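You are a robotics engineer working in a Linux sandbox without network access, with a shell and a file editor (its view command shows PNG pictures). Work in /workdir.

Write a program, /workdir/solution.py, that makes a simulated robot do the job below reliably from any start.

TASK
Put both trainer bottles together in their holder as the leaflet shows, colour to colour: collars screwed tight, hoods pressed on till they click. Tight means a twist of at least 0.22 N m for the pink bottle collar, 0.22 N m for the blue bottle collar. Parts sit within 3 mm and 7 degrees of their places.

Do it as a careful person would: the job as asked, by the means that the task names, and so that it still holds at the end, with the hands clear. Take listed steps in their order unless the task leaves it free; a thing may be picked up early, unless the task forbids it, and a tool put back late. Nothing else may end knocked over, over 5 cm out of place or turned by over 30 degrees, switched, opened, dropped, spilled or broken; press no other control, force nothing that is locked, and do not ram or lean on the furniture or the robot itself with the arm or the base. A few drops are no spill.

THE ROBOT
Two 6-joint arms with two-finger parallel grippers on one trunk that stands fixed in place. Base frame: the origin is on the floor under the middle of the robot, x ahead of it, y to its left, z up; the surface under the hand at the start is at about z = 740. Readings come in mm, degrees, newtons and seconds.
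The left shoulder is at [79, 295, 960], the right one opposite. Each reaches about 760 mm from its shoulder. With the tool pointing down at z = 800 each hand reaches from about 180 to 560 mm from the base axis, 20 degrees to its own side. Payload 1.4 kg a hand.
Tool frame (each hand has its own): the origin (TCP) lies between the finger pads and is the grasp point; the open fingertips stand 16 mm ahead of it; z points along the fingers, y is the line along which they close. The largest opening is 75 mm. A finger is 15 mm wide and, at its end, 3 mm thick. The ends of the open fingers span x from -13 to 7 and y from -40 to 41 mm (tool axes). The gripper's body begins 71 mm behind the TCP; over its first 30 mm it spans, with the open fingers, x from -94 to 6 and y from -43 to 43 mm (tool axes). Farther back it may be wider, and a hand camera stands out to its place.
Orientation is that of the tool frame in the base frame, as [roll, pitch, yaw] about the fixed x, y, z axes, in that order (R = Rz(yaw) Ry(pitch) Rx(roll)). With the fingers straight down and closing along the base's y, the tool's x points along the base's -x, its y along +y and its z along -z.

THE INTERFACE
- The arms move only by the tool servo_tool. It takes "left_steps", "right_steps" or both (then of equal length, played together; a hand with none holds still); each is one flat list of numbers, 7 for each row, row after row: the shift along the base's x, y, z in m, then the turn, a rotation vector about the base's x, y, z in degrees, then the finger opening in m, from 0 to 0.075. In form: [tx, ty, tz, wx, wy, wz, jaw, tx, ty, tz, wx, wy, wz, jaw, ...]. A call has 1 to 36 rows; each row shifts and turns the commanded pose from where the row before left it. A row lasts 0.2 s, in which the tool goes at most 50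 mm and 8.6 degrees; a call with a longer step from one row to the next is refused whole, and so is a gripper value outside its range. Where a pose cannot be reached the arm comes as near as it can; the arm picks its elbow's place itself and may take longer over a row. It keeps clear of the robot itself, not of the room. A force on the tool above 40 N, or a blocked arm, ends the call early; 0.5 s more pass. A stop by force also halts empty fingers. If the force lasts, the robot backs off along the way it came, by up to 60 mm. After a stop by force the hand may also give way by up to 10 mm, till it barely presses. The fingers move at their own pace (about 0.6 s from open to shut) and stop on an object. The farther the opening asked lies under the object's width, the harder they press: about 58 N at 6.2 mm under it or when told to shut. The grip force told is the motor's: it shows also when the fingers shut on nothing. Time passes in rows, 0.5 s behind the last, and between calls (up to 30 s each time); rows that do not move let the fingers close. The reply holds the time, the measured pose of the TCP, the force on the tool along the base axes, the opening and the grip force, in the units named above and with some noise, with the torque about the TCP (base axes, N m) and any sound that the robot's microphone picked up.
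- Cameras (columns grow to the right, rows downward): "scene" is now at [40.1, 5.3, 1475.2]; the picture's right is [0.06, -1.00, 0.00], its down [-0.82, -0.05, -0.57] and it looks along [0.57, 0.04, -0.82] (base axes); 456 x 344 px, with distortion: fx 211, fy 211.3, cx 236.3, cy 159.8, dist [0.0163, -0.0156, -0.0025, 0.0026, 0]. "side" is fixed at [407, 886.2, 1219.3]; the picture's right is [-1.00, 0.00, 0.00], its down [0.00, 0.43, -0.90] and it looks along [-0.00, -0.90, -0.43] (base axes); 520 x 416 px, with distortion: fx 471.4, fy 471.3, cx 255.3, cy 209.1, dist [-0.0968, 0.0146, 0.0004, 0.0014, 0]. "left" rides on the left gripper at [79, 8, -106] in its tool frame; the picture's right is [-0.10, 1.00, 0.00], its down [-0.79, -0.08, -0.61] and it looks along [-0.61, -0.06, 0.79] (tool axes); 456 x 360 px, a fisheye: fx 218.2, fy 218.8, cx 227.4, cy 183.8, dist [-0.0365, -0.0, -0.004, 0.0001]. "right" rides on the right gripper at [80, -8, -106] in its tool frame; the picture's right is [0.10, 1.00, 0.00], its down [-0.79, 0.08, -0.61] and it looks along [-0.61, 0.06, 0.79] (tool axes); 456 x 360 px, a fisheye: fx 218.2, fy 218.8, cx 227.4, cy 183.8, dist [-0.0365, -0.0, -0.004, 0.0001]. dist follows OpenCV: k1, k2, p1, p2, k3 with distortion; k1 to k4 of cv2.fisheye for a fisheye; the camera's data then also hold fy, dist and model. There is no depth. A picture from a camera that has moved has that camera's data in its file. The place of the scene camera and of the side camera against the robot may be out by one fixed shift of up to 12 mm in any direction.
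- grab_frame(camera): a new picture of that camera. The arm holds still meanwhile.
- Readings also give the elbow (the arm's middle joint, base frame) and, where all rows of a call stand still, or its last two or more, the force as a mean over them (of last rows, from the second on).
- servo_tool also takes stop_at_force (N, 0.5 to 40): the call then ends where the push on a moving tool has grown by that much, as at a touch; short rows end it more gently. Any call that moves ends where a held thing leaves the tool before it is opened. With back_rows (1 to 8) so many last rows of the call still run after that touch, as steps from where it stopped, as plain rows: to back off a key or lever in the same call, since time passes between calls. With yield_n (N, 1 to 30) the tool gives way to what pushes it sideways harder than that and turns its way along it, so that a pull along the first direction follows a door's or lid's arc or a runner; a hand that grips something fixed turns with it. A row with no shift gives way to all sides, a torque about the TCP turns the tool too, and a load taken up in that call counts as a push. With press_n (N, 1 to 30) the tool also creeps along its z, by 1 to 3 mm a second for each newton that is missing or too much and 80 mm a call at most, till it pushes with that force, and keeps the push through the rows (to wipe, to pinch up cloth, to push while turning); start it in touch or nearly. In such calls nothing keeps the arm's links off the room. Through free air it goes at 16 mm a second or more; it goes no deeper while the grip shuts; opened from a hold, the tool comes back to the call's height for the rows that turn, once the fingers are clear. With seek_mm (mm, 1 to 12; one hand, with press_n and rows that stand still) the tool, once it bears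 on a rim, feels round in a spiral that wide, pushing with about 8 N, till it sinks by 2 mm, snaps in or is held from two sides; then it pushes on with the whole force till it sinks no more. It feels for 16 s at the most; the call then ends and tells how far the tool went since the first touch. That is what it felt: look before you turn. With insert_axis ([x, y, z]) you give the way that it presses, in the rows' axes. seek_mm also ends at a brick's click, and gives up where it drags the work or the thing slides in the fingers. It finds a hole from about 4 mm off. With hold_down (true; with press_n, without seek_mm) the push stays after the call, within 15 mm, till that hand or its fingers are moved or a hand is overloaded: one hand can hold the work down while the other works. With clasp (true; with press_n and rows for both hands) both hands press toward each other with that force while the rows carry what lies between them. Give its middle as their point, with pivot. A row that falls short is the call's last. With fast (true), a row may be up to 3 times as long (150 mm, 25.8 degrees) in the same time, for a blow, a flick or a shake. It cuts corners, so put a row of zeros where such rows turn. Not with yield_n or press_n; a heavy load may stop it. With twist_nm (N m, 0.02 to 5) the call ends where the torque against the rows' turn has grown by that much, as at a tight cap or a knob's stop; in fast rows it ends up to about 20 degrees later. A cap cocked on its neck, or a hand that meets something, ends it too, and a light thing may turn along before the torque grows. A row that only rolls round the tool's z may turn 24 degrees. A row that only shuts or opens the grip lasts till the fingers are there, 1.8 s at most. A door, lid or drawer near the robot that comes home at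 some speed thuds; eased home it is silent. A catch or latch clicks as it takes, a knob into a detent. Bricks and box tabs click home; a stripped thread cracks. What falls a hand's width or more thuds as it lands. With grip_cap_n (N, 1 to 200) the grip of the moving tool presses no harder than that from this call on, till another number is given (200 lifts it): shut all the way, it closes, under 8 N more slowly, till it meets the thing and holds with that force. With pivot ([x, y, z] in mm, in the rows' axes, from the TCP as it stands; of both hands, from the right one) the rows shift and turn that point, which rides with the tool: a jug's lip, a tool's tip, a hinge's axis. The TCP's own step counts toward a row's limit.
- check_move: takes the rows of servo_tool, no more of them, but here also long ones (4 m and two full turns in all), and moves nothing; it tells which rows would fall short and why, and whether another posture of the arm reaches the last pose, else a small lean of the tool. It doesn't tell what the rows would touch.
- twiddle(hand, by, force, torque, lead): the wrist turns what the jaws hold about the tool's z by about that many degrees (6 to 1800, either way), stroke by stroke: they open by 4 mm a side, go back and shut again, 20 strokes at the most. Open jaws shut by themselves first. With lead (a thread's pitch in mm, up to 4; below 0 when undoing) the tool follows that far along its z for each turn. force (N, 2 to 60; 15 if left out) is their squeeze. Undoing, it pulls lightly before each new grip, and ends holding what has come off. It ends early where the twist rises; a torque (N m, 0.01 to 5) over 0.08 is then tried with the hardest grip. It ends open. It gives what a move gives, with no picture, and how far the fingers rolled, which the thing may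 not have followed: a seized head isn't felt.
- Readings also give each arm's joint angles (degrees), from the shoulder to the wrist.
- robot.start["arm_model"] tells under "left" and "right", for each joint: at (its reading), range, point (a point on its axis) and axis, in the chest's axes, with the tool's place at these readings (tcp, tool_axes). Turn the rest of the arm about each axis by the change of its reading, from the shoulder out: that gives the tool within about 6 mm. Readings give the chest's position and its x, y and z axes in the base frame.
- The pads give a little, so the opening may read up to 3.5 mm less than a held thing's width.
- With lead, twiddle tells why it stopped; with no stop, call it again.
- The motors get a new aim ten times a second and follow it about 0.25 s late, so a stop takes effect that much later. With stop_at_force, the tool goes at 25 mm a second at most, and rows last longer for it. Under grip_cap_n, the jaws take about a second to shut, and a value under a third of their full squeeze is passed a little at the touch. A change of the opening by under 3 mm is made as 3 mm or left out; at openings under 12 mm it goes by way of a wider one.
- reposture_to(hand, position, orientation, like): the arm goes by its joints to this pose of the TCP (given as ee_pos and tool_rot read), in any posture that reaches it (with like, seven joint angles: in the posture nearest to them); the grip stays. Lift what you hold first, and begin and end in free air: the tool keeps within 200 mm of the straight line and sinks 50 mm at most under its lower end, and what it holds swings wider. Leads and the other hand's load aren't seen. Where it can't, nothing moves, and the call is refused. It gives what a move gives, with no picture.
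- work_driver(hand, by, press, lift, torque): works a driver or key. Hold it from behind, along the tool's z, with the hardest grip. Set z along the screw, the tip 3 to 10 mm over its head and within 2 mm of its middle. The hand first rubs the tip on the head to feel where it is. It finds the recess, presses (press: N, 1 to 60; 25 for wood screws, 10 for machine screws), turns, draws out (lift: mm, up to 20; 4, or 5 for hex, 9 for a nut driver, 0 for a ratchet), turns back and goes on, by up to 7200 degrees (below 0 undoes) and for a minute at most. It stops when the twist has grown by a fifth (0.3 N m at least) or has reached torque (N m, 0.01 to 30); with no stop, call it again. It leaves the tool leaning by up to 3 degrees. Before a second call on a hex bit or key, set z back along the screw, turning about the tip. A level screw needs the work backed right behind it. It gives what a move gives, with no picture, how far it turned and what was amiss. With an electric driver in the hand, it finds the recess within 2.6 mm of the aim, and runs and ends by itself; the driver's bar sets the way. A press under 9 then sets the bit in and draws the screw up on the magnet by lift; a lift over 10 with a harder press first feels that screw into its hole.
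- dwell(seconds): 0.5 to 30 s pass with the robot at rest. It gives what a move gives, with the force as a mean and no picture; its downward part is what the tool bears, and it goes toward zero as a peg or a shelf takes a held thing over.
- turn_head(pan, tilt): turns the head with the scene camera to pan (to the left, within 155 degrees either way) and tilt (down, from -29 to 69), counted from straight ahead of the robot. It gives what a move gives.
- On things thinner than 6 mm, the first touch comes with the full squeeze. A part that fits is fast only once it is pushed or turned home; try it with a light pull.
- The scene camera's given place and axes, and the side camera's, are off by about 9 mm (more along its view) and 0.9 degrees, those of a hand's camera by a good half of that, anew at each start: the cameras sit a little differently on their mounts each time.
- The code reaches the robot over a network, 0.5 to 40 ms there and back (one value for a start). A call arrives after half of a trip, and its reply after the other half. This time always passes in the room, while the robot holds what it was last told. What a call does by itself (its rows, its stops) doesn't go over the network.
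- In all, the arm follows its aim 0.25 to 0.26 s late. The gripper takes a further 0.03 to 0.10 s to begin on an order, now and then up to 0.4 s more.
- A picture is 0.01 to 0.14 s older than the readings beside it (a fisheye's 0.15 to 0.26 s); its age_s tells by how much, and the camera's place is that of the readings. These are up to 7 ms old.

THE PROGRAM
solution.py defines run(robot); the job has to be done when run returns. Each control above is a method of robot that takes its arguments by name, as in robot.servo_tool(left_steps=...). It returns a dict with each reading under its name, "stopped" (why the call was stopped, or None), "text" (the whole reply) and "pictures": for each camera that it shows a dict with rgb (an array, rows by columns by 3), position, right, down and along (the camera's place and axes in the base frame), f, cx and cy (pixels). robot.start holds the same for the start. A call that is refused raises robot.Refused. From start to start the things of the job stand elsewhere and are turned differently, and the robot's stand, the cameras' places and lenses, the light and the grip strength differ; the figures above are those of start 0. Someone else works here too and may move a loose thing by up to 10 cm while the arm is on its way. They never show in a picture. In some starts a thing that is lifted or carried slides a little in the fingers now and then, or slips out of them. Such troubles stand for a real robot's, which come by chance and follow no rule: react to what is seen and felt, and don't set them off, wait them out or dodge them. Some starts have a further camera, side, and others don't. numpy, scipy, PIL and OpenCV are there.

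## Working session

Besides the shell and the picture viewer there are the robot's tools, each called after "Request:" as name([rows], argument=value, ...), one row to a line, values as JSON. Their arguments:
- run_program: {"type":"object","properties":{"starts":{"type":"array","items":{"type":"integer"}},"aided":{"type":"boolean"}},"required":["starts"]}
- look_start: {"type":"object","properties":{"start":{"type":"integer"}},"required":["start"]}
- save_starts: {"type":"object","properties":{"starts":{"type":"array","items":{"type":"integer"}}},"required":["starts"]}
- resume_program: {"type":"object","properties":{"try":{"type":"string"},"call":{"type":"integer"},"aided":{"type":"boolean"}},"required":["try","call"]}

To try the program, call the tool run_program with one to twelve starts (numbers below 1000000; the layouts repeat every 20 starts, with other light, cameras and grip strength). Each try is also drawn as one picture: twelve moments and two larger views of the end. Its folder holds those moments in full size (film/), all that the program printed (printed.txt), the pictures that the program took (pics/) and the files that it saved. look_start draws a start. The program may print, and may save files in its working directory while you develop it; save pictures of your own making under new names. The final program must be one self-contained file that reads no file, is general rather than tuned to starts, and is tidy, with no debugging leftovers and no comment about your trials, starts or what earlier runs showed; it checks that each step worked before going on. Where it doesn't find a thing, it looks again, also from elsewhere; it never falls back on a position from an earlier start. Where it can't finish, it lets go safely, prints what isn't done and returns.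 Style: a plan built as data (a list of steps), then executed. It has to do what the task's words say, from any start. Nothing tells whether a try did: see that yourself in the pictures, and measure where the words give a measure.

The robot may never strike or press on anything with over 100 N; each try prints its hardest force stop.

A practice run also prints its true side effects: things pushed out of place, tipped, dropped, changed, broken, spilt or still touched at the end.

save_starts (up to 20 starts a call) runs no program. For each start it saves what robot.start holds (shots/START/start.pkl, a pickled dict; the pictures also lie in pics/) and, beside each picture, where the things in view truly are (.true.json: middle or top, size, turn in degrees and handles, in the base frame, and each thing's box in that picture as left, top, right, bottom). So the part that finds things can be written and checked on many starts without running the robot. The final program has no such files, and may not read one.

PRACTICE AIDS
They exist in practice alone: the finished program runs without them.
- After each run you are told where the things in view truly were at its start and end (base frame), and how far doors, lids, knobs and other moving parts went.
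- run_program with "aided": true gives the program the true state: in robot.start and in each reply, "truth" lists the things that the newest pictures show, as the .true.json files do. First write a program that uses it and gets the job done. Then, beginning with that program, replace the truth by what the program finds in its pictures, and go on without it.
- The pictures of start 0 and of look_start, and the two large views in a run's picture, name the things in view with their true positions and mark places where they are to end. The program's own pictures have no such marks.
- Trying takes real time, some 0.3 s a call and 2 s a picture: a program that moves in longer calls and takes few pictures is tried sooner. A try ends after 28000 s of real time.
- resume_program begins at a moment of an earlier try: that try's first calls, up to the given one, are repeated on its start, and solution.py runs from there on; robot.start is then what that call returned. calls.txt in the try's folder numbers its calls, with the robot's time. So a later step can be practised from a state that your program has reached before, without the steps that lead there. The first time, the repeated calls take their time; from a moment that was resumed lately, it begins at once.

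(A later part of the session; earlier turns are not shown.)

```bash
cd /workdir && cat src/e_planner.py src/f_rig.py src/g_skills.py
```

```text
# ---------------------------------------------------------------- keeping clear

PLATFORM_EDGE, PLATFORM_TOP = 172., 865.
TRAY_RIM = 12.
CLEAR = 14.
JOINT_SWEEP = np.array([1, 1, 1, .6, .5, .3])
REST_POSTURE = np.array([25., 0., 100., 60., 0., 0.])


@dataclass(frozen=True)
class Handling:
    """How a kind of part is taken and put on; heights in mm."""
    grasp: float      # of the TCP over the part's foot
    width: float      # of the part between the fingers
    force: float      # of the grip, N
    lift: float       # till it is free of what it stood on
    seat: float       # of its foot over the bottle's, when it is home
    mouth: float      # over the seat, where it can first touch


HANDLING = dict(
    bottle=Handling(grasp=84, width=53, force=20, lift=55, seat=0, mouth=22),
    ring=Handling(grasp=12, width=52, force=15, lift=65, seat=94.5, mouth=17.5),
    straw=Handling(grasp=106, width=14.5, force=12, lift=65, seat=26.4, mouth=85.6),
    teat=Handling(grasp=42, width=11, force=7, lift=45, seat=114.4, mouth=10),
    collar=Handling(grasp=21, width=51, force=20, lift=45, seat=101, mouth=53),
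    hood=Handling(grasp=21, width=52, force=15, lift=45, seat=119.5, mouth=35),
)


class Stuck(Exception):
    """A step did not work out."""


def gripper_balls(jaw):
    """Balls (x, y, z, radius) that cover a gripper and its camera, in the tool frame."""
    balls = [(x, y, -78, 19) for x in (-76, -44, -12) for y in (-26, 0, 26)]
    balls += [(-44, 0, -105, 33), (-44, 0, -138, 35), (82, 0, -112, 18), (50, 0, -110, 8), (15, 0, -110, 8)]
    for z, side in itertools.product((14, 7, -2, -12, -24, -36, -49, -62), (1, -1)):
        half, back = np.interp(z, *FINGER_THICKNESS) / 2, np.interp(z, *FINGER_BACK) - 12 * (z < -55)
        for x in np.linspace(FINGER_FRONT - half, back + min(half, 5), int((FINGER_FRONT - back) / 14) + 2):
            balls.append((x, side * (jaw / 2 + half), z, half))
    return np.array(balls)


def part_balls(part):
    """Small balls round a part, in its own frame."""
    shape, angle = part.shape, np.linspace(0, 2 * np.pi, 10, endpoint=False)
    balls = [np.c_[r * np.cos(angle), r * np.sin(angle), z + 0 * angle, 2 + 0 * angle]
             for r, z in shape.corners[cv2.convexHull(shape.corners.astype(np.float32), returnPoints=False)[:, 0]]]
    if shape.handle is not None:
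        balls += [[(flip * r, 0, z, 6)] for r, z in shape.handle for flip in (1, -1)]
    return np.concatenate(balls)


def placed(pose, balls):
    return np.c_[pose.apply(balls[:, :3]), balls[:, 3]]


def link_balls(arm, q):
    _, points, axes = forward(arm.hand, q + arm.bend(q))
    kink = points[2] + rz(q[0]) @ ry(q[1] + q[2]) @ [FOREARM[0], 0, 40]
    line = np.linspace(0, 1, 5)[:, None]
    centres = np.r_[points[1] + line * (points[2] - points[1]), kink + line * (points[3] - kink),
                    [points[4], points[4] - 60 * axes[4]]]
    return np.c_[centres + arm.x[Arm.FOOT], np.r_[[48] * 5, [42] * 5, 40, 42]]


def columns(part):
    """Upright cylinders (x, y, radius, top) that cover a part."""
    pose, shape = part.pose, part.shape
    if pose.lean > 15:
        balls = placed(pose, part_balls(part))
        return [(x, y, 12, z + r) for x, y, z, r in balls]
    found = [(*pose.p[:2], shape.radius, pose.p[2] + dict(straw=88, teat=20).get(part.kind, shape.top)),
             (*pose.p[:2], 8, pose.p[2] + shape.top)]
    if shape.handle is not None:
        found += [(*pose.apply(np.array([flip * r, 0, 0]))[:2], 6, pose.p[2] + z)
                  for r, z in ((32, 7), (41, 6), (50, -4)) for flip in (1, -1)]
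    return found


class Space:
    """Measures the room round an arm; without are parts that it may touch, others are the other arm's postures."""

    def __init__(self, world, hand, jaw, without=(), load=None, others=None):
        self.arm, other = world.arms[hand], world.arms[OTHER[hand]]
        self.body = gripper_balls(jaw)
        held = [(part, part.place) for part in world.known() if part.arm is self.arm]
        self.load = [placed(place, part_balls(part)) for part, place in ([load] if load else held)]
        standing_parts = [p for p in world.known() if not p.arm and p not in without and not (load and p is load[0])]
        self.columns = np.array([c for p in standing_parts for c in columns(p)] + [(0, 0, 0, 0)]
                                + [stand for part, stand in world.stands.items() if part not in without])
        self.back = world.back
        other_body = np.concatenate([gripper_balls(other.jaw)] + [placed(p.place, part_balls(p))
                                                                  for p in world.known() if p.arm is other])
        self.other = np.concatenate([np.r_[placed(other.tool(q), other_body), link_balls(other, q)]
                                     for q in ([other.q] if others is None else others)] + [[[0, 0, 0, 0]]])

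    def to_things(self, balls):
        aside = norm(balls[:, None, :2] - self.columns[:, :2]) - self.columns[:, 2]
        above = balls[:, 2:3] - self.columns[:, 3]
        gaps = np.hypot(np.maximum(aside, 0), np.maximum(above, 0)) + np.minimum(np.maximum(aside, above), 0)
        return (gaps.min(1) - balls[:, 3]).min()

    def clearance(self, q, loaded=True):
        """The least distance of the hand and its load from anything, less a margin for what is known roughly."""
        tool = self.arm.tool(q)
        hand, links = placed(tool, self.body), link_balls(self.arm, q)
        x, _, z, r = np.r_[hand, links[-2:]].T
        gaps = [(z - r - TABLE - TRAY - np.clip(r, 0, TRAY_RIM)).min() + CLEAR / 2,
                (np.maximum(x - PLATFORM_EDGE, z - PLATFORM_TOP) - r).min() - 8,
                (np.maximum(.82 * (self.back - x) + .57 * (z - TABLE), z - 1020) - r).min() + CLEAR]
        hand = np.concatenate([hand] + [placed(tool, balls) for balls in self.load if loaded])
        whole = np.r_[hand, links]
        between = cdist(whole[:, :3], self.other[:, :3]) - whole[:, 3:] - self.other[:, 3]
        return min(*gaps, self.to_things(hand), between.min() - 15)

    def comfort(self, poses, loaded=True):
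        """Over 0 where the arm can take all the poses, up to 1 where it has plenty of room in each."""
        postures = [self.arm.joints_for(pose) for pose in poses]
        room = min(joint_room(q) for q in postures)
        if room < 2:
            return -1.
        return min((room - 2) / 14, (min(self.clearance(q, loaded) for q in postures) - 3) / CLEAR, 1)

    def route(self, goal):
        """Postures on a free way to the goal: grows a tree of free stretches from each end till the two meet."""
        start, rng = self.arm.q, np.random.default_rng(0)
        need = min(CLEAR, self.clearance(start) - 2, self.clearance(goal) - 2)

        def length(way):
            return sum(np.degrees(norm((b - a) * JOINT_SWEEP)) for a, b in zip(way, way[1:]))

        def free(a, b):
            steps = np.linspace(0, 1, int(length([a, b]) / 2) + 3)[1:-1]
            return all(self.clearance(a + t * (b - a)) >= need for t in rng.permutation(steps))

        def detours(q):
            tool, outward = self.arm.tool(q), rz(q[0])[:, 0]
            for up, back in ((35, 0), (70, 0), (70, 60), (120, 40)):
                yield self.arm.joints_for(tool.moved(up * UP - back * outward))
            yield np.r_[q[0], rest_posture(self.arm.hand)[1:]]
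            while True:
                yield q + np.radians(rng.normal([0, -8, 0, -5, 0, 0], [14, 14, 18, 20, 18, 25]) * rng.uniform(.3, 1.6))

        def tidy(way):
            for i, j in itertools.combinations(range(len(way)), 2):
                if j > i + 1 and free(way[i], way[j]):
                    return tidy(way[:i + 1] + way[j:])
            return way

        if free(start, goal):
            return [start, goal]
        trees = [[start]], [[goal]]
        for vias in itertools.islice(zip(detours(start), detours(goal)), 250):
            for via in vias:
                if joint_room(via) > 2 and self.clearance(via) >= need:
                    joined = [next((branch for branch in sorted(tree, key=lambda b: length(b + [via]))[:4]
                                    if free(branch[-1], via)), None) for tree in trees]
                    if all(joined):
                        return tidy(joined[0] + [via] + joined[1][::-1])
                    for tree, branch in zip(trees, joined):
                        tree += [branch + [via]] if branch else []
        raise Stuck(f"no free way for the {self.arm.hand} arm")


def rest_posture(hand):
    return np.radians(REST_POSTURE * [SIDE[hand], 1, 1, 1, 1, 1])


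def bearing(hand, point):
    """Degrees from straight ahead to the point, as seen from the arm's shoulder."""
    away = point - shoulder(hand)
    return np.degrees(np.arctan2(away[1], away[0]))


def opening(part):
    return min(OPEN, HANDLING[part.kind].width + 26)


def grasp_pose(kind, foot, yaw, tilt):
    return Pose(pointing(yaw, tilt), foot + UP * HANDLING[kind].grasp)


def plan_transfer(world, hand, part, seat):
    """The merit of the best way for a hand to carry a part: its tilt, and its headings at both ends, in degrees."""
    how, start = HANDLING[part.kind], part.pose
    stack = [p for p in world.known() if p.colour == part.colour and p.fitted and p.kind != "ring"]
    taking = Space(world, hand, opening(part), without=[part], others=[])
    putting = Space(world, hand, min(OPEN, how.width + 14), without=[part, *stack], others=[])
    yaws = np.arange(-150, 151, 10.)

    def score(space, foot, heights, yaw, tilt):
        turn = abs(wrap(yaw - bearing(hand, foot), 360))
        comfort = space.comfort([grasp_pose(part.kind, foot + UP * h, yaw, tilt) for h in heights]) if turn < 125 else -1
        return np.sqrt(comfort) - (turn / 200) ** 2 if comfort > 0 else -np.inf

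    def take(yaw, tilt):
        return score(taking, start.p, (0, 25, how.lift + 10), yaw, tilt)

    def put(yaw, tilt):
        return score(putting, seat.p, (0, how.mouth + 25), yaw, tilt)

    options = []
    for tilt in (0, 10, 20, 30, 38, 46, 54, 62, 70):
        liking = -(abs(tilt - (0 if part.kind == "collar" else 15)) / 60) ** 1.5
        if part.kind == "ring":
            for skewed, a, b in itertools.product(np.arange(-50, 51, 10.), (90, -90), (90, -90)):
                first = wrap(np.degrees(start.yaw) + a + skewed + 90, 360)
                second = wrap(np.degrees(seat.yaw) + b + skewed + 90, 360)
                options.append((take(first, tilt) + put(second, tilt) + liking - (skewed / 100) ** 2, tilt, first, second))
        else:
            (a, first), (b, second) = (max((f(yaw, tilt), yaw) for yaw in yaws) for f in (take, put))
            options.append((a + b + liking, tilt, first, second))
    return max(options)


def choose_transfer(world, part):
    """The hand for a part, with its tilt and headings."""
    near = "left" if part.pose.p[1] > 0 else "right"
    plans = [(plan_transfer(world, near, part, world.seat(part)), near)]
    if plans[0][0][0] < 1.2:
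        plans.append((plan_transfer(world, OTHER[near], part, world.seat(part)), OTHER[near]))
    (merit, *angles), hand = max(plans)
    if merit == -np.inf:
        raise Stuck(f"no way to carry the {part}")
    return hand, *angles


def plan_view(world, hand, point, across, others, without):
    """A posture from which the hand's camera sees a point from near and low, at right angles to a heading if given."""
    arm, space, options = world.arms[hand], Space(world, hand, OPEN, without=(), others=others), []
    sight, back_to_tool = Space(world, hand, OPEN, without=without, others=[]), arm.mount().p
    for heading, dip, distance, aside in itertools.product(range(-180, 180, 12), (20, 30, 42, 55), (220, 250, 280, 320, 370), (0, -25, 25)):
        square = 1 if across is None else abs(np.sin(np.radians(heading - across)))
        options.append((square * np.cos(np.radians(dip)) * (210 / distance) ** .7 - abs(aside) / 400, heading, dip, distance, aside))
    for _, heading, dip, distance, aside in sorted(options, reverse=True):
        ray, R = rz(np.radians(heading)) @ ry(np.radians(dip))[:, 0], pointing(heading + aside, 56 - dip)
        q = arm.joints_for(Pose(R, point - distance * ray - R @ back_to_tool))
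        if joint_room(q) > 5 and space.clearance(q) > CLEAR:
            line = np.c_[point - np.linspace(45, distance, 12)[:, None] * ray, np.full(12, 12.)]
            if sight.to_things(line) > 0:
                return q
    return None


# ---------------------------------------------------------------- moving and looking

SURVEY = [(330, 330, 960, 0, 5), (300, 430, 955, -35, 25), (440, 400, 950, -75, 5),
          (420, 230, 955, -45, 35), (400, 135, 950, -10, 15), (330, 190, 960, 45, 20)]
ROW_SHIFT, ROW_TURN, CALL_ROWS = 45., np.radians(8.), 36
SEEN = .5


def between(a, b, count):
    """So many poses in even steps from a to b, without a."""
    gap = a.gap(b)
    return [a.nudged(gap * (k + 1) / count) for k in range(count)]


class Rig:
    """The robot with what it knows: sends rows to the arms and feeds their pictures to the world."""

    def __init__(self, robot):
        self.robot, self.world = robot, World(robot.start)
        self.arms = self.world.arms
        self.aim = {hand: read_pose(robot.start, hand) for hand in SIDE}
        self.jaw = dict.fromkeys(SIDE, OPEN)
        self.reading = {}
        self.note(robot.start)

    def note(self, reply):
        self.reading = {**self.reading, **reply}
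        for hand, arm in self.arms.items():
            arm.q, arm.jaw = read_joints(self.reading, hand), self.reading[hand + "_gripper_width"]
            exact = inverse(hand, read_pose(self.reading, hand))
            if exact is not None and abs(exact - arm.q).max() < .003:
                arm.q = exact

    def send(self, paths, rest=1, **options):
        """Plays each hand's poses (as the motors read them), then rests some rows; tells why it stopped, if it did."""
        rows = {}
        for hand, path in paths.items():
            poses = [self.aim[hand]]
            for pose in path:
                gap = poses[-1].gap(pose)
                poses += between(poses[-1], pose, int(max(norm(gap[3:]) / ROW_SHIFT, norm(gap[:3]) / ROW_TURN)) + 1)
            rows[hand], self.aim[hand] = [a.gap(b) for a, b in zip(poses, poses[1:])], poses[-1]
        count = max(len(steps) for steps in rows.values()) + rest
        for first in range(0, count, CALL_ROWS):
            call = {}
            for hand, steps in rows.items():
                padded = (steps + [np.zeros(6)] * count)[first:min(count, first + CALL_ROWS)]
                call[hand + "_steps"] = [float(v) for step in padded
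                                         for v in (*step[3:] / 1000, *np.degrees(step[:3]), self.jaw[hand] / 1000)]
            reply = self.robot.servo_tool(**call, **options)
            self.note(reply)
            if reply["stopped"]:
                self.aim.update({hand: read_pose(reply, hand) for hand in paths})
                return reply["stopped"]
        return None

    def sweep(self, hand, way):
        """Poses for the rows along a way of postures, gentle at both ends."""
        fine = np.concatenate([np.linspace(a, b, 16, endpoint=False) for a, b in zip(way, way[1:])] + [way[-1:]])
        poses = [forward(hand, q)[0] for q in fine]
        gaps = np.array([a.gap(b) for a, b in zip(poses, poses[1:])])
        effort = np.max([norm(gaps[:, 3:]) / 40, norm(gaps[:, :3]) / np.radians(7.3),
                         abs(np.diff(fine, axis=0)).max(1) / np.radians(7)], 0)
        along = np.r_[0, np.cumsum(effort + 1e-9)]
        shares = np.r_[.45, np.ones(int(along[-1])), .6, .25].cumsum()
        marks = shares / shares[-1] * along[-1]
        return [forward(hand, np.array([np.interp(m, along, joint) for joint in fine.T]))[0] for m in marks]

    def postures(self, hand, pose):
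        q = self.arms[hand].joints_for(pose)
        if joint_room(q) < -4:
            raise Stuck(f"out of the {hand} arm's reach")
        return q

    def travel(self, hand, goal):
        """Takes the arm to a posture by a free way, if need be after clearing the other arm away."""
        arm, other = self.arms[hand], OTHER[hand]
        jaw = max(arm.jaw, self.jaw[hand])
        try:
            if Space(self.world, hand, jaw).clearance(goal) < Space(self.world, hand, jaw, others=[]).clearance(goal) < CLEAR:
                raise Stuck("the other arm is in the way")
            way = Space(self.world, hand, jaw).route(goal)
        except Stuck:
            self.follow(other, Space(self.world, other, self.jaw[other]).route(rest_posture(other)))
            way = Space(self.world, hand, jaw).route(goal)
        self.follow(hand, way)

    def follow(self, hand, way):
        stopped = self.send({hand: self.sweep(hand, way)})
        if stopped or norm(read_pose(self.reading, hand).p - forward(hand, way[-1])[0].p) > 20:
            raise Stuck(f"the {hand} arm did not get through: {stopped}")

    def glide(self, hand, goal, pace=20., trim=True, **options):
        """Moves the tool straight to a true pose, pace mm a row; trim makes up for the arm's present lag."""
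        target = forward(hand, self.postures(hand, goal))[0]
        if trim:
            target = target.nudged(read_pose(self.reading, hand).gap(self.aim[hand]))
        count = int(norm(target.p - self.aim[hand].p) / pace) + 1
        return self.send({hand: between(self.aim[hand], target, count)}, **options)

    def fingers(self, hand, jaw, force=None):
        self.jaw[hand] = jaw
        self.send({hand: []}, rest=3, **({"grip_cap_n": force} if force else {}))

    def shoot(self, hand):
        arm = self.arms[hand]
        return Shot(arm, self.robot.grab_frame(camera=hand)["pictures"][hand]["rgb"], arm.q, arm.jaw)

    def look(self, hand):
        return self.world.observe(self.shoot(hand))

    def survey(self):
        """Looks the table over from several sides, calibrates the arms and finds the parts."""
        world, shots = self.world, []
        for x, y, z, yaw, tilt in SURVEY:
            goals = {hand: inverse(hand, Pose(pointing(s * yaw, tilt), np.array([x, s * y, z]))) for hand, s in SIDE.items()}
            self.send({hand: self.sweep(hand, [self.arms[hand].q, goal]) for hand, goal in goals.items()})
            shots += [self.shoot(hand) for hand in SIDE]
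        world.calibrate(shots)
        world.find(shots, list(world.parts.values()), standing, 8)
        for shot in shots:
            world.observe(shot)
        for kind in ("straw", "teat"):
            world.sort_by_colour(kind)
        world.note_fixtures()


# ---------------------------------------------------------------- the job


class Worker(Rig):
    def confirm(self, hand, part):
        if self.look(hand).get(part, 1) < SEEN:
            raise Stuck(f"the {part} is not where it was")

    def take(self, hand, part, yaw, tilt):
        how, world, arm = HANDLING[part.kind], self.world, self.arms[hand]

        def grasp(height):
            return grasp_pose(part.kind, part.pose.p + UP * height, yaw, tilt)

        world.loosen([part], spread(0, 2, 2, 0))
        self.confirm(hand, part)
        self.glide(hand, grasp(min(how.lift - 15, part.shape.top - how.grasp + FINGER_TIP + 8)))
        self.confirm(hand, part)
        self.glide(hand, grasp(0), pace=10)
        self.confirm(hand, part)
        for _ in range(2):
            if norm(arm.tool().p - grasp(0).p) > 1:
                self.glide(hand, grasp(0))
        self.fingers(hand, 0, how.force)
        place = arm.tool().inverse() @ part.pose
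        place.p[1] = 0
        world.put(part, place, np.r_[np.radians([1, 1.5, 1.5]), 1.2, .7, 1.2], arm)
        self.glide(hand, arm.tool().moved(UP * (how.lift + 10)), pace=12, trim=False)
        self.confirm(hand, part)

    def hand_pose(self, part, height):
        """The tool pose that holds the part upright at a height over its seat."""
        seat, pose = self.world.seat(part), part.pose
        yaw = pose.yaw + (wrap(seat.yaw - pose.yaw, np.pi) if part.kind == "ring" else 0)
        return Pose(rz(yaw), seat.p + UP * height) @ part.place.inverse()

    def put_on(self, hand, part, watched):
        how, world = HANDLING[part.kind], self.world
        world.loosen([part], spread(1, 1, .7, .7))
        for height in (how.mouth + 12, how.mouth + 5):
            self.look(hand)
            if watched:
                self.look(OTHER[hand])
            self.glide(hand, self.hand_pose(part, height), pace=8)
        for _ in range(4):
            self.look(hand)
            if watched:
                self.look(OTHER[hand])
            if norm((part.pose.p - world.seat(part).p)[:2]) < .5:
                break
            self.glide(hand, self.hand_pose(part, how.mouth + 4))
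        self.lower(hand, part, watched)

    def let_go(self, hand, part):
        arm, how = self.arms[hand], HANDLING[part.kind]
        pose = part.pose
        self.fingers(hand, min(OPEN, how.width + 14))
        self.world.put(part, pose, spread(2, 3, 1.5, 4))
        part.fitted = True
        self.glide(hand, arm.tool().moved(UP * (part.shape.top - how.grasp + FINGER_TIP + 22)), trim=False, pace=15)

    def fit(self, part):
        world, how = self.world, HANDLING[part.kind]
        hand, tilt, take_yaw, put_yaw = choose_transfer(world, part)
        self.jaw[hand] = opening(part)
        self.travel(hand, self.postures(hand, grasp_pose(part.kind, part.pose.p + UP * (how.lift + 10), take_yaw, tilt)))
        seat = world.seat(part)
        visits = [self.postures(hand, grasp_pose(part.kind, seat.p + UP * h, put_yaw, tilt)) for h in (0, how.mouth + 25)]
        stack = [p for p in world.known() if p.colour == part.colour and (p.fitted or p.kind == "well")]
        mouth = seat.p + UP * (how.mouth if part.kind in ("bottle", "ring", "straw") else 10)
        post = plan_view(world, OTHER[hand], mouth, put_yaw, visits + [self.arms[hand].q], stack)
        self.jaw[OTHER[hand]] = OPEN
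        self.travel(OTHER[hand], rest_posture(OTHER[hand]) if post is None else post)
        self.look(OTHER[hand])
        self.take(hand, part, take_yaw, tilt)
        self.travel(hand, visits[1])
        self.put_on(hand, part, post is not None)
        self.finish(hand, part)
```

```bash
cd /workdir && cat dev/hooks.py dev/x1.py dev/tools.py build.py t_mock.py; sed -n '140,260p' runs/006_start1/out.txt | cut -c1-220; tail -20 runs/006_start1/printed.txt
```

```text
# ---- development harness
import pickle, os, time, sys, traceback
np.set_printoptions(precision=1, suppress=True, linewidth=200)
def P(*a):
    with open('out.txt','a') as f: print(*a,file=f)
class Proxy:
    """Counts the calls and logs them."""
    def __init__(s,robot,n=0): s.r=robot; s.start=robot.start; s.Refused=robot.Refused; s.n=n; s.truth=None; s.t=0
    def __getattr__(s,name):
        def call(**kw):
            r=getattr(s.r,name)(**kw); s.n+=1
            if r.get('truth'): s.truth=r['truth']
            s.t=r.get('time_s',s.t)
            e={k:v for k,v in r.items() if k not in('pictures','text','arm_model')}
            if name=='grab_frame': e['png']=cv2.imencode('.jpg',r['pictures'][kw['camera']]['rgb'],[1,97,cv2.IMWRITE_JPEG_SAMPLING_FACTOR,cv2.IMWRITE_JPEG_SAMPLING_FACTOR_444])[1]
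            else: e['text']=r.get('text')
            with open('calls.pkl','ab') as f: pickle.dump((s.n,name,kw,e),f)
            if r.get('stopped'): P('   STOP',s.n,r['stopped'])
            if name!='grab_frame' and 'ound' in (r.get('text') or ''): P('   TEXT',s.n,[l for l in r['text'].split('\n') if 'ound' in l])
            return r
        return call
def freeze(w):
    return dict(x={h:a.x.copy() for h,a in w.arms.items()},q={h:(a.q.copy(),a.jaw) for h,a in w.arms.items()},cov=w.cov.astype(np.float64),last={a.hand:q for a,q in w.last_seen.items()},
        parts={k:(None if p.place is None else (p.place.R.copy(),p.place.p.copy()),p.arm.hand if p.arm else None,p.fitted,w.slot[p].start) for k,p in w.parts.items()},
        stands={(p.colour,p.kind):s for p,s in w.stands.items()},back=w.back,wb={h:a.white_balance for h,a in w.arms.items()},mount={h:(a.nominal_mount.R,a.nominal_mount.p) for h,a in w.arms.items()})
def thaw(w,d):
    for h,a in w.arms.items():
        a.x=d['x'][h].copy(); a.q,a.jaw=d['q'][h]; a.white_balance=d['wb'][h]; a.nominal_mount=Pose(*d['mount'][h]); w.last_seen[a]=d['last'][h]
    for k,p in w.parts.items():
        pl,h,p.fitted,st=d['parts'][k]; p.place=None if pl is None else Pose(pl[0].copy(),pl[1].copy()); p.arm=w.arms[h] if h else None; w.slot[p]=slice(st,st+6)
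    if d['cov'] is not None: w.cov=d['cov'].copy()
    w.stands={w.parts[k]:s for k,s in d['stands'].items()}; w.back=d['back']
def truth_of(T,part):
    key={'well':'holder','teat':'wide teat','straw':'straw','bottle':part.colour+' trainer','ring':part.colour+' handle','collar':part.colour+' bottle collar','hood':part.colour+' teat hood'}[part.kind]
    T=[t for t in T or [] if key in t['name']]
    if not T: return None
    t=min(T,key=lambda t:norm(np.array(t['centre'])-part.pose.p)); c=np.array(t['centre'],float)
    if part.kind=='well': c=c+rz(np.radians(t['yaw']))[:,0]*(-65 if part.colour=='pink' else 65)
    return c,t
class Dev:
    def save_state(s,tag):
        pickle.dump(dict(n=s.robot.n,world=freeze(s.world),aim={h:(a.R,a.p) for h,a in s.aim.items()},jaw=dict(s.jaw),extra=getattr(s,'extra',None)),open(f'state_{tag}.pkl','wb')); P(f'#### state {tag} call {s.robot.n} t={s.robot.t}')
    def load_state(s,path):
        d=pickle.load(open(path,'rb')); thaw(s.world,d['world']); s.aim={h:Pose(*a) for h,a in d['aim'].items()}; s.jaw=d['jaw']; s.robot.n=d['n']; s.extra=d['extra']; s.note(s.robot.start)
    def look(s,hand):
        shot=s.shoot(hand); before=freeze(s.world); before['cov']=before['cov'].astype(np.float32); sup=s.world.observe(shot); after=freeze(s.world); after['cov']=None
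        with open('looks.pkl','ab') as f: pickle.dump((s.robot.n,hand,before,after,{(p.colour,p.kind):v for p,v in sup.items()}),f)
        txt=''
        for p in s.world.known():
            if p.arm:
                seat=s.world.seat(p); txt+=f' | held {p.kind} {sup.get(p,-1):.2f} in {p.place.p} lean {p.pose.lean:.1f} off {p.pose.p-seat.p}'
                a,b=truth_of(s.robot.truth,p),truth_of(s.robot.truth,s.world.parts[p.colour,'well' if p.kind=='bottle' else 'bottle'])
                if a and b: txt+=f" true {(a[0]-b[0])[:2]} z{a[1]['foot_top_z']} t{a[1]['tilt']}"
        P(f'  look {s.robot.n} {hand[0]}',' '.join(f'{p.colour[0]}{p.kind[:2]}{v*10:.0f}' for p,v in sup.items()),txt)
        return sup
    def report(s,colour=None):
        for p in s.world.known():
            a=truth_of(s.robot.truth,p)
            if colour is None or p.colour==colour and (p.fitted or p.kind=='well'):
                P('     ',p,p.pose.p,f'lean {p.pose.lean:.1f} yaw {np.degrees(p.pose.yaw):.0f}',*(() if a is None else ('true',a[0],a[1]['foot_top_z'],a[1]['yaw'],a[1]['tilt'])))
    def status(s,hand,tag=''):
        m=read_pose(s.reading,hand); g=m.gap(s.aim[hand]); r=s.reading
        P(f'   {tag} n{s.robot.n} z {s.arms[hand].tool().p[2]:.1f} lag {g[3:]} {np.degrees(g[:3])} F {r[hand+"_contact_force"]} T {r[hand+"_wrist_torque"]} w {r[hand+"_gripper_width"]} g {r[hand+"_grip_force"]}')
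class X(Dev,Worker):
    def fingers(s,hand,jaw,force=None):
        Worker.fingers(s,hand,jaw,force); s.status(hand,'fingers')
    def lower(s,hand,part,watched):
        how=HANDLING[part.kind]; s.save_state(f'hover_{part.colour}_{part.kind}'); s.status(hand,'hover')
        hs={'bottle':[21,17,8,3,0,-3,-6],'ring':[17,13,9,4,0,-3,-6,-9],'straw':[40,8,3,0,-3,-6],'teat':[6,3,0,-3,-6],'collar':[35,24,20,17,14,11,8,5,2,-1,-4,-7],'hood':[20,12,9,6,3,0,-3,-6]}[part.kind]
        for h in hs:
            if (part.kind,h) in(('straw',3),('collar',20),('collar',17),('hood',9),('teat',0)):
                s.look(hand); s.look(OTHER[hand])
            free=h>how.mouth or (part.kind,h) in(('straw',40),('straw',8),('straw',3),('collar',35),('collar',24),('collar',20),('collar',17),('hood',20),('hood',12),('teat',6),('teat',3))
            if free: s.glide(hand,s.hand_pose(part,h),pace=10); last=h
            else:
                now=(part.pose.p-s.world.seat(part).p)[2]; last=locals().get('last',now)
                s.send({hand:between(s.aim[hand],s.aim[hand].moved(UP*(h-last)),int(abs(h-last)/4)+1)},rest=2); last=h
            now=(part.pose.p-s.world.seat(part).p); s.status(hand,f'h {h} at {now}')
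            if now[2]-h>3.5: break
        s.look(hand); s.look(OTHER[hand])
    def finish(s,hand,part):
        s.extra=hand; s.save_state(f'down_{part.colour}_{part.kind}')
        s.let_go(hand,part); s.look(hand); s.look(OTHER[hand]); s.report(part.colour)
def run(robot):
    s=X(Proxy(robot))
    try:
        s.survey(); s.report(); s.save_state('survey')
        for kind in KINDS[1:6]:
            for c in COLOURS:
                P('=====',c,kind,choose_transfer(s.world,s.world.parts[c,kind])); s.fit(s.world.parts[c,kind]); s.save_state(f'done_{c}_{kind}')
    except Exception: P(traceback.format_exc())
import sys,pickle,time; sys.path.insert(0,'/workdir/dev')
from sol import *
np.set_printoptions(precision=1,suppress=True,linewidth=190)
def truth_poses(T):
    """{(colour,kind):[poses]} from a truth list"""
    out={}
    for t in T:
        n=t['name']; c=np.array(t['centre'],float); z=t['foot_top_z']; R=rz(np.radians(t['yaw'])); col='pink' if 'pink' in n else 'blue'; f=np.r_[c[:2],z[0]]
        def add(col,k,p): out.setdefault((col,k),[]).append(Pose(R,p))
        if 'holder' in n: add('pink','well',f-R[:,0]*65); add('blue','well',f+R[:,0]*65)
        elif 'collar' in n: add(col,'collar',c-UP*12.5)
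        elif 'hood' in n: add(col,'hood',c-UP*22)
        elif 'wide teat' in n: add('pink','teat',c-UP*20); add('blue','teat',c-UP*20)
        elif 'straw' in n: add('pink','straw',c-UP*49); add('blue','straw',c-UP*49)
        elif 'ring' in n: add(col,'ring',c+UP*26)
        elif 'trainer bottle' in n and 'leaf' not in n: add(col,'bottle',c-UP*56)
    return out
def errors(w,T):
    tp=truth_poses(T); out={}
    for k,p in w.parts.items():
        if p.place is not None and k in tp:
            t=min(tp[k],key=lambda t:norm(t.p-p.pose.p)); out[k]=np.r_[p.pose.p-t.p,np.degrees(wrap(p.pose.yaw-t.yaw,np.pi)) if k[1]=='ring' else p.pose.lean]
    return out
def overlay(w,shot,sc=3,view=None):
    view=view or w.view(shot); im=cv2.resize(shot.rgb[:,:,::-1],None,fx=sc,fy=sc,interpolation=cv2.INTER_CUBIC)
    for p in w.known():
        pose=p.pose; o=view.visible(p,pose,w.blockers(view,p))
        if len(o[0])<3: continue
        U,n,_=view.trace(pose,o); off,s=view.edges(p.paint,U,n,o[2],2)
        for u,m,d,k in zip(U,n,off,s):
            a=tuple(np.round((u+.5)*sc-.5).astype(int)); cv2.circle(im,a,1,(0,0,0) if k>.1 else (0,255,255),-1)
            if k>.1 and abs(d)>.6: cv2.line(im,a,tuple(np.round((u+m*d+.5)*sc-.5).astype(int)),(0,0,255),1)
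    return im[::-1,::-1]
def grid(ims,cols,path='/workdir/v/a.png'):
    H=max(i.shape[0] for i in ims);W=max(i.shape[1] for i in ims); rows=(len(ims)+cols-1)//cols; o=np.zeros((rows*H,cols*W,3),np.uint8)
    for k,i in enumerate(ims): o[k//cols*H:k//cols*H+i.shape[0],k%cols*W:k%cols*W+i.shape[1]]=i
    cv2.imwrite(path,o)
import glob,sys
src=''.join(open(f).read() for f in sorted(glob.glob('/workdir/src/[a-z]_*.py'))).rstrip()+'\n'
open('/workdir/dev/sol.py','w').write(src)
if len(sys.argv)>1 and sys.argv[1]=='final': open('/workdir/solution.py','w').write(src)
elif len(sys.argv)>1: open('/workdir/solution.py','w').write(src+'\n\n'+''.join(open(f).read() for f in sys.argv[1:]))
import sys,os,pickle,importlib; sys.path.insert(0,'/workdir'); sys.path.insert(0,'/workdir/dev')
import numpy as np, solution as S, tl
from tools import truth_poses
from scipy.spatial.transform import Rotation
class Mock:
    class Refused(Exception): pass
    def __init__(s,n):
        s.start=pickle.load(open(f'/workdir/shots/{n}/start.pkl','rb')); s.pose={h:S.read_pose(s.start,h) for h in S.SIDE}; s.jaw={h:75 for h in S.SIDE}; s.t=0; s.rows=0
    def reply(s):
        r=dict(stopped=None,time_s=s.t,text='')
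        for h,p in s.pose.items():
            q=S.inverse(h,p); assert q is not None,('unreachable',h,p.p); q=np.degrees(q); g=S.SIDE[h]
            r.update({h+'_ee_pos':list(p.p),h+'_tool_rot':list(Rotation.from_matrix(p.R).as_euler('xyz',degrees=True)),h+'_joint angles':[-g*q[0],q[1],0,q[2],q[3],90-g*q[4],-g*q[5]],h+'_gripper_width':s.jaw[h] if s.jaw[h]>1 else s.width,h+'_grip_force':0,h+'_contact_force':[0,0,0],h+'_wrist_torque':[0,0,0]})
        return r
    width=50
    def servo_tool(s,**kw):
        for h in S.SIDE:
            if h+'_steps' in kw:
                rows=np.reshape(kw[h+'_steps'],(-1,7)); assert 0<len(rows)<=36
                for r in rows:
                    assert np.linalg.norm(r[:3])<=.05 and np.linalg.norm(r[3:6])<=8.6,r
                    s.pose[h]=s.pose[h].nudged(np.r_[np.radians(r[3:6]),r[:3]*1000]); s.jaw[h]=r[6]*1000
                    assert S.inverse(h,s.pose[h]) is not None,('unreachable row',h)
        s.t+=len(rows)*.2+.5
        return s.reply()
    def grab_frame(s,camera): return dict(pictures={camera:s.start['pictures'][camera]})
def main(n):
    os.chdir('/workdir'); T=tl.truth(n); os.makedirs('/tmp/mock%d'%n,exist_ok=True); os.chdir('/tmp/mock%d'%n); os.system('rm -f *')
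    def survey(s):
        tp=truth_poses(T)
        for k,p in s.world.parts.items():
            P=sorted(tp[k],key=lambda t:-t.p[1]*(1 if k[0]=='pink' else -1))[0]; s.world.put(p,S.Pose(P.R,P.p),S.spread(1,1,1,1))
        s.world.note_fixtures()
        for x,y,z,yaw,tilt in S.SURVEY:
            goals={h:S.inverse(h,S.Pose(S.pointing(g*yaw,tilt),np.array([x,g*y,z]))) for h,g in S.SIDE.items()}
            s.send({h:s.sweep(h,[s.arms[h].q,goal]) for h,goal in goals.items()})
    S.Rig.survey=survey; S.World.observe=lambda s,shot,parts=None:{}
    f=S.Rig.fingers
    import time; t0=time.time(); m=Mock(n); S.run(m); o=open('out.txt').read(); print(n,'t',round(m.t),'cpu',round(time.time()-t0),o.count('done_'),o[-600:] if 'Traceback' in o else '')
main(int(sys.argv[1]))
   h 9 at [-1.5 -0.8  5.9] n167 z 880.3 lag [ 1.  -1.2  2.4] [ 0.2 -0.6 -0.2] F [4.2, 4.4, -0.1] T [-0.01, -0.02, 0.03] w 50.6 g 11.2
   h 4 at [-1.5 -0.6  1.7] n168 z 876.1 lag [ 1.  -1.5  1.6] [ 0.2 -0.6 -0.2] F [3.3, 3.7, 0.3] T [-0.01, 0.05, -0.01] w 50.6 g 11.3
   h 0 at [-1.  -0.6 -2.3] n169 z 872.1 lag [ 0.5 -1.5  1.5] [ 0.1 -0.5 -0.1] F [3.3, 4.2, -0.2] T [0.04, 0.02, 0.02] w 50.6 g 11.3
   h -3 at [-0.8 -1.3 -5.6] n170 z 868.8 lag [ 0.3 -1.3  2.3] [ 0.2 -0.6 -0.1] F [3.5, 3.6, 0.5] T [0.0, 0.02, 0.02] w 50.6 g 11.4
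   h -6 at [-1.5 -0.7 -8.7] n171 z 865.7 lag [ 0.9 -1.5  1.7] [ 0.2 -0.6 -0.2] F [4.2, 2.6, 0.3] T [0.05, 0.06, 0.0] w 50.6 g 11.2
   h -9 at [ -1.4  -1.3 -11.9] n172 z 862.5 lag [ 0.9 -0.9  2.2] [ 0.2 -0.6 -0.1] F [2.7, 3.4, 0.2] T [0.01, 0.05, 0.05] w 50.6 g 11.1
  look 173 r pbo3 pri9 bwe9 bbo0 bri8 bte10 bco10  | held ring 0.83 in [ 6.5  0.2 10.2] lean 0.5 off [ -1.6  -0.8 -12.3] true [-1. -1.] z[793.0, 857.0] t1
  look 174 l pwe10 pbo8 pri10 bwe10 bbo1 bri10  | held ring 0.97 in [ 6.5  0.2 10.2] lean 0.5 off [ -1.6  -0.8 -12.5] true [-1. -1.] z[793.0, 857.0] t1
#### state down_blue_ring call 174 t=168.7
   fingers n175 z 862.7 lag [ 0.5 -1.7  1.4] [ 0.  -0.5 -0.2] F [0.1, 2.1, -0.9] T [0.02, -0.02, 0.0] w 65.8 g 0.0
  look 177 r pri9 bwe8 bbo10 bri10 bte9 
  look 178 l pwe10 pbo8 pri10 bwe9 bbo6 bri9 
      blue well [480.8  24.9 740.3] lean 0.6 yaw -4 true [484.3  34.5 754. ] [740.0, 768.0] -42.0 0
      blue bottle [482.2  23.9 768.2] lean 0.7 yaw 17 true [485.  35. 804.] [748.0, 860.0] 84.0 0
      blue ring [481.   24.1 837. ] lean 0.3 yaw 136 true [484.  34. 812.] [781.0, 844.0] -43.0 0
#### state done_blue_ring call 178 t=171.7
===== pink straw ('left', 20, np.float64(20.0), np.float64(-30.0))
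  look 181 r pwe9 pbo8 pri9 pte4 pco9 bwe9 bbo5 bri10 
  look 182 l pst10 pte10 pco8 pho8 
  look 184 l pst10 pte9 pco10 pho8 
  look 186 l pst9 pte10 pco9 pho8 
   fingers n189 z 850.0 lag [-7.6 -1.6 -4. ] [-0.4  1.8  0. ] F [2.0, 1.6, 5.5] T [-0.02, -0.04, -0.02] w 12.5 g 12.3
  look 191 l pst9 pte10 pco10 pho9  | held straw 0.95 in [41.  -0.3 99.2] lean 0.4 off [ 31.2 318.2  42.3] true [ 27. 317.] z[818.0, 916.0] t2
  look 193 l pwe10 pbo9 pri9 pst9 pte10 pco10 bwe9 bbo8 bri10 bco9  | held straw 0.93 in [40.6 -0.6 99.3] lean 1.1 off [ -4.4   1.5 110.1] true [-5.  1.] z[885.0, 983.0] t1
  look 194 r pwe9 pbo8 pri9 pst9 pte4 pco7 bwe9 bbo5 bri10  | held straw 0.93 in [40.3 -0.7 99.5] lean 1.1 off [ -4.1   1.3 109.9] true [-5.  1.] z[885.0, 983.0] t1
  look 196 l pwe9 pbo9 pri9 pst9 pte10 pco10 bwe9 bbo7 bri10 bco9  | held straw 0.92 in [40.2 -0.7 99.6] lean 0.4 off [-1.1  0.6 98.5] true [-2.  0.] z[873.0, 972.0] t1
  look 197 r pwe9 pbo8 pri9 pst10 pte5 pco8 bwe9 bbo5 bri10  | held straw 0.95 in [40.  -0.7 99.7] lean 0.2 off [-1.   0.5 98.4] true [-2.  0.] z[873.0, 972.0] t1
  look 199 l pwe9 pbo9 pri9 pst10 pte10 pco10 bwe9 bbo7 bri9 bco9  | held straw 0.95 in [39.9 -0.8 99.7] lean 0.2 off [ 0.3 -0.3 90.9] true [-1.  0.] z[865.0, 964.0] t1
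  look 200 r pwe9 pbo9 pri9 pst6 pte4 pco8 bwe9 bbo5 bri10  | held straw 0.63 in [39.9 -0.8 99.8] lean 0.2 off [ 0.3 -0.3 90.8] true [-1.  0.] z[865.0, 964.0] t1
#### state hover_pink_straw call 200 t=196.4
   hover n200 z 973.9 lag [ 0.6 -0.9 -1.1] [-0.  -0.5  0.2] F [2.3, -0.6, 1.2] T [-0.01, 0.05, 0.01] w 12.5 g 13.5
   h 40 at [ 0.3 -2.5 41.7] n201 z 924.7 lag [ 1.   0.9 -2.7] [ 0.3 -0.1  0.4] F [0.1, 0.7, 1.3] T [-0.01, 0.02, -0.03] w 12.5 g 13.1
   h 8 at [-0.1  0.6  7.8] n202 z 890.8 lag [ 1.   0.7 -2.5] [ 0.1 -0.1  0.1] F [0.1, -0.1, 0.7] T [-0.04, 0.05, -0.02] w 12.5 g 13.3
  look 203 l pwe9 pbo8 pri9 pst2 pte10 pco10 bwe8 bbo8 bri9 bte9 bco10  | held straw 0.16 in [39.9 -0.8 99.8] lean 0.2 off [-1.   0.2  7.5] true [-1.  0.] z[778.0, 877.0] t1
  look 204 r pwe9 pbo8 pri9 pst1 pte4 pco8 bwe9 bbo5 bri10  | held straw 0.11 in [39.9 -0.8 99.8] lean 0.2 off [-0.9  0.2  7.5] true [-1.  0.] z[778.0, 877.0] t1
   h 3 at [-0.2  0.1  3.6] n205 z 886.6 lag [ 0.9  0.8 -3.1] [ 0.  -0.2 -0. ] F [-0.2, 0.4, 1.2] T [0.01, 0.03, 0.0] w 12.5 g 12.7
   h 0 at [ 2.5 -0.9  2.5] n206 z 885.6 lag [-1.1  1.3 -5. ] [ 0.3  0.2 -0. ] F [-0.4, -1.2, 7.3] T [0.06, -0.02, 0.03] w 12.5 g 13.1
   h -3 at [ 5.9 -3.1  2. ] n207 z 885.1 lag [-3.4  2.8 -7.4] [ 0.7  0.8 -0. ] F [-1.0, 1.1, 11.5] T [-0.02, 0.07, 0.01] w 12.5 g 13.1
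  look 208 l pwe9 pbo4 pri4 pst2 pte10 pco10 bwe8 bbo8 bri9 bte9 bco10  | held straw 0.24 in [39.9 -0.8 99.8] lean 1.1 off [ 6.2 -3.6  2.7] true [ 0. -1.] z[775.0, 874.0] t2
  look 209 r pwe9 pbo4 pri2 pst2 pte4 pco8 bwe9 bbo6 bri10  | held straw 0.18 in [39.9 -0.8 99.8] lean 1.1 off [ 6.2 -3.5  2.7] true [0. 0.] z[775.0, 874.0] t2
#### state down_pink_straw call 209 t=203.6
   fingers n210 z 882.5 lag [-3.1  2.8 -4.1] [ 0.7  0.8 -0. ] F [-1.1, 1.7, 3.4] T [-0.06, 0.0, 0.01] w 28.8 g 0.6
  look 212 l pwe9 pbo8 pri8 pst10 pte10 pco10 bwe10 bbo7 bri9 bte10 bco10 
  look 213 r pwe9 pbo9 pri9 pst10 pte5 pco8 bwe9 bbo6 bri10 
      pink well [384.9 112.7 740.8] lean 1.3 yaw -18 true [387.7 121.5 754. ] [740.0, 768.0] -42.0 0
      pink bottle [384.4 113.2 749.2] lean 0.4 yaw -43 true [388. 122. 804.] [748.0, 860.0] -121.0 0
      pink ring [385.2 113.1 837.9] lean 0.1 yaw -42 true [388. 122. 812.] [781.0, 844.0] 138.0 0
      pink straw [388.  110.7 774.7] lean 2.0 yaw -43 true [387. 122. 824.] [775.0, 872.0] -135.0 0
#### state done_pink_straw call 213 t=206.5
===== blue straw ('right', 38, np.float64(0.0), np.float64(40.0))
  look 216 l pwe9 pbo8 pri9 pst10 bwe8 bbo7 bri9 bco10 
  look 217 r bwe7 bbo6 bri10 bst9 bte10 bco9 bho8 
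  look 219 r bwe8 bbo6 bri10 bst9 bte10 bco10 bho7 
  look 221 r bwe9 bbo6 bri10 bst8 bte9 bco10 bho7 
   fingers n222 z 848.5 lag [ 0.8 -1.7  0.4] [0.3 0.  0.2] F [0.8, -0.8, 0.5] T [0.0, 0.04, 0.01] w 37.7 g 14.6
  look 224 r bwe8 bbo6 bri10 bst7 bte10 bco9 bho9  | held straw 0.74 in [65.7  0.5 82.3] lean 0.5 off [ -83.5 -339.9   22.8] true [ -78. -342.] z[818.0, 916.0] t1
  look 226 r pwe1 pbo3 pri1 pst2 pco0 bbo3 bri2 bst8  | held straw 0.83 in [65.5  0.7 82.5] lean 1.4 off [ -1.8   3.2 110.3] true [0. 0.] z[906.0, 1004.0] t1
  look 227 l pwe9 pbo8 pri9 pst10 bwe8 bbo6 bri9 bst10 bco10  | held straw 1.00 in [65.8  0.6 82.2] lean 1.3 off [ -2.2   2.8 110.4] true [0. 0.] z[906.0, 1004.0] t1
  look 229 r pwe7 pbo9 pri7 pst9 pte9 pco7 bbo3 bri10 bst8  | held straw 0.80 in [65.9  0.7 82.2] lean 0.5 off [-1.8 -1.2 96.2] true [ 0. -3.] z[892.0, 990.0] t0
  look 230 l pwe9 pbo8 pri9 pst10 bwe8 bbo7 bri9 bst6 bco10  | held straw 0.61 in [65.9  0.7 81.9] lean 0.5 off [-2.  -1.5 96.8] true [ 0. -3.] z[892.0, 990.0] t0
  look 232 r pwe7 pbo9 pri8 pst10 pte9 pco7 bbo3 bri10 bst8  | held straw 0.84 in [66.   0.7 81.9] lean 0.2 off [-0.3 -0.3 90.7] true [ 1. -2.] z[887.0, 984.0] t0
  look 233 l pwe9 pbo8 pri9 pst10 bwe8 bbo7 bri9 bst6 bco10  | held straw 0.60 in [66.2  0.7 81.7] lean 0.2 off [-0.5 -0.5 90.9] true [ 1. -2.] z[887.0, 984.0] t0
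  look 235 r pwe7 pbo9 pri8 pst10 pte9 pco7 bbo2 bri10 bst8  | held straw 0.82 in [66.2  0.7 81.6] lean 0.1 off [ 0.5  0.2 91. ] true [ 2. -2.] z[887.0, 985.0] t1
  look 236 l pwe9 pbo8 pri9 pst10 bwe8 bbo7 bri9 bst6 bco10  | held straw 0.64 in [66.3  0.7 81.5] lean 0.1 off [ 0.4  0.1 91.1] true [ 2. -2.] z[887.0, 985.0] t1
#### state hover_blue_straw call 236 t=226.4
   hover n236 z 991.4 lag [ 0.7 -1.8 -0.3] [ 0.4 -0.5  0.2] F [0.1, 0.0, 0.5] T [-0.06, 0.02, -0.01] w 37.4 g 13.4
   h 40 at [ 0.7 -0.  40.2] n237 z 940.5 lag [ 0.2 -1.6 -0.6] [ 0.2 -0.4  0.2] F [-0.7, -0.1, 0.3] T [-0.03, 0.04, 0.0] w 37.4 g 13.0
   h 8 at [ 0.9 -0.1  8.7] n238 z 908.9 lag [-0.4 -1.2 -1.3] [ 0.1 -0.1  0.3] F [-0.3, 1.0, 1.4] T [-0.01, 0.02, -0.01] w 37.4 g 12.9
  look 239 r pwe8 pbo9 pri9 pst7 pte7 pho7 bwe9 bbo3 bri10 bst7  | held straw 0.73 in [66.3  0.7 81.5] lean 0.2 off [0.9 0.9 8.7] true [ 2. -2.] z[805.0, 903.0] t1
  look 240 l pwe9 pbo8 pri9 pst10 bwe8 bbo7 bri9 bst6 bco10  | held straw 0.62 in [66.4  0.7 81.4] lean 0.2 off [0.8 0.7 8.8] true [ 2. -2.] z[805.0, 903.0] t1
   h 3 at [-0.1  0.4  3.2] n241 z 903.5 lag [-0.3 -1.5 -1.6] [ 0.  -0.1  0.2] F [0.1, 0.5, 1.0] T [-0.02, 0.04, -0.02] w 37.4 g 12.7
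   h 0 at [-0.6  0.1 -0.2] n242 z 900.0 lag [ 0.2 -1.2 -1.1] [ 0.  -0.1  0.2] F [-1.7, -0.4, -0.4] T [0.0, 0.01, 0.04] w 37.4 g 13.0
   h -3 at [-0.5 -0.3 -2.4] n243 z 897.8 lag [ 0.1 -0.8 -1.9] [ 0.  -0.1  0.2] F [1.0, -0.2, 0.5] T [-0.02, 0.03, 0.0] w 37.4 g 13.3
   h -6 at [-0.2  0.3 -5.6] n244 z 894.6 lag [ 0.1 -1.4 -1.7] [0.  0.  0.3] F [-0.7, 0.3, 1.7] T [-0.02, 0.01, 0.0] w 37.4 g 13.1
  look 245 r pwe8 pbo9 pri8 pst6 pte6 bwe9 bbo4 bri9 bst7  | held straw 0.69 in [66.4  0.7 81.4] lean 0.2 off [-0.1  0.1 -5.8] true [ 1. -3.] z[791.0, 889.0] t1
  look 246 l pwe9 pbo8 pri9 pst10 bwe8 bbo6 bri9 bst5 bco10  | held straw 0.54 in [66.4  0.7 81.3] lean 0.2 off [-0.2  0.1 -5.8] true [ 1. -3.] z[791.0, 889.0] t1
#### state down_blue_straw call 246 t=234.8
   fingers n247 z 894.2 lag [ 0.2 -1.3 -1.5] [0.  0.  0.3] F [-0.2, -0.1, 0.8] T [-0.06, 0.03, 0.0] w 37.4 g 13.7
  look 249 r pwe8 pbo10 pri9 pst7 pte7 bwe8 bbo2 bri9 bst0 
  look 250 l pwe9 pbo8 pri9 pst10 bwe8 bbo7 bri9 bst1 bco10 
      blue well [482.   24.2 740.5] lean 0.4 yaw -4 true [484.3  34.5 754. ] [740.0, 768.0] -42.0 0
      blue bottle [482.9  23.3 768.9] lean 1.0 yaw 17 true [485.  35. 804.] [748.0, 860.0] 84.0 0
      blue ring [482.1  23.3 837.3] lean 0.7 yaw 136 true [484.  34. 812.] [781.0, 844.0] -43.0 0
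      blue straw [484.4  22.4 789.4] lean 0.2 yaw 21 true [487.  33. 865.] [816.0, 914.0] -53.0 1
#### state done_blue_straw call 250 t=237.5
===== pink teat ('left', 20, np.float64(0.0), np.float64(-30.0))
  look 253 r pwe9 pbo9 pri10 pst9 pco9 bwe9 bbo6 bri10 bst0 
  look 254 l pwe10 pbo7 pri7 pst10 pte10 pco8 pho9 bwe9 bbo6 bri8 bst0 
  look 256 l pwe9 pbo9 pri10 pte10 pco8 pho8 bwe10 bbo7 bri8 
  look 258 l pwe9 pbo5 pte9 pco8 pho7 bwe10 bbo6 bri8 
   fingers n261 z 786.9 lag [-0.8  0.8 -2.8] [0.3 0.1 0.1] F [1.0, -0.7, 3.8] T [0.02, 0.02, 0.01] w 7.4 g 32.7
  look 263 l pwe9 pbo8 pri8 pst10 pte1 pco9 pho9 bwe8 bbo6 bri8 bst0  | held teat 0.08 in [14.9  0.  39.9] lean 0.6 off [ 41.2 198.5 -65. ] true [ 38. 200.] z[798.0, 839.0] t1
Traceback (most recent call last):
  File "solution.py", line 1448, in run
    P('=====',c,kind,choose_transfer(s.world,s.world.parts[c,kind])); s.fit(s.world.parts[c,kind]); s.save_state(f'done_{c}_{kind}')
                                                                      ~~~~~^^^^^^^^^^^^^^^^^^^^^^^
  File "solution.py", line 1353, in fit
    self.take(hand, part, take_yaw, tilt)
    ~~~~~~~~~^^^^^^^^^^^^^^^^^^^^^^^^^^^^
  File "solution.py", line 1307, in take
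    self.confirm(hand, part)
    ~~~~~~~~~~~~^^^^^^^^^^^^
  File "solution.py", line 1285, in confirm
    raise Stuck(f"the {part} is not where it was")
<run_path>.Stuck: the pink teat is not where it was
```

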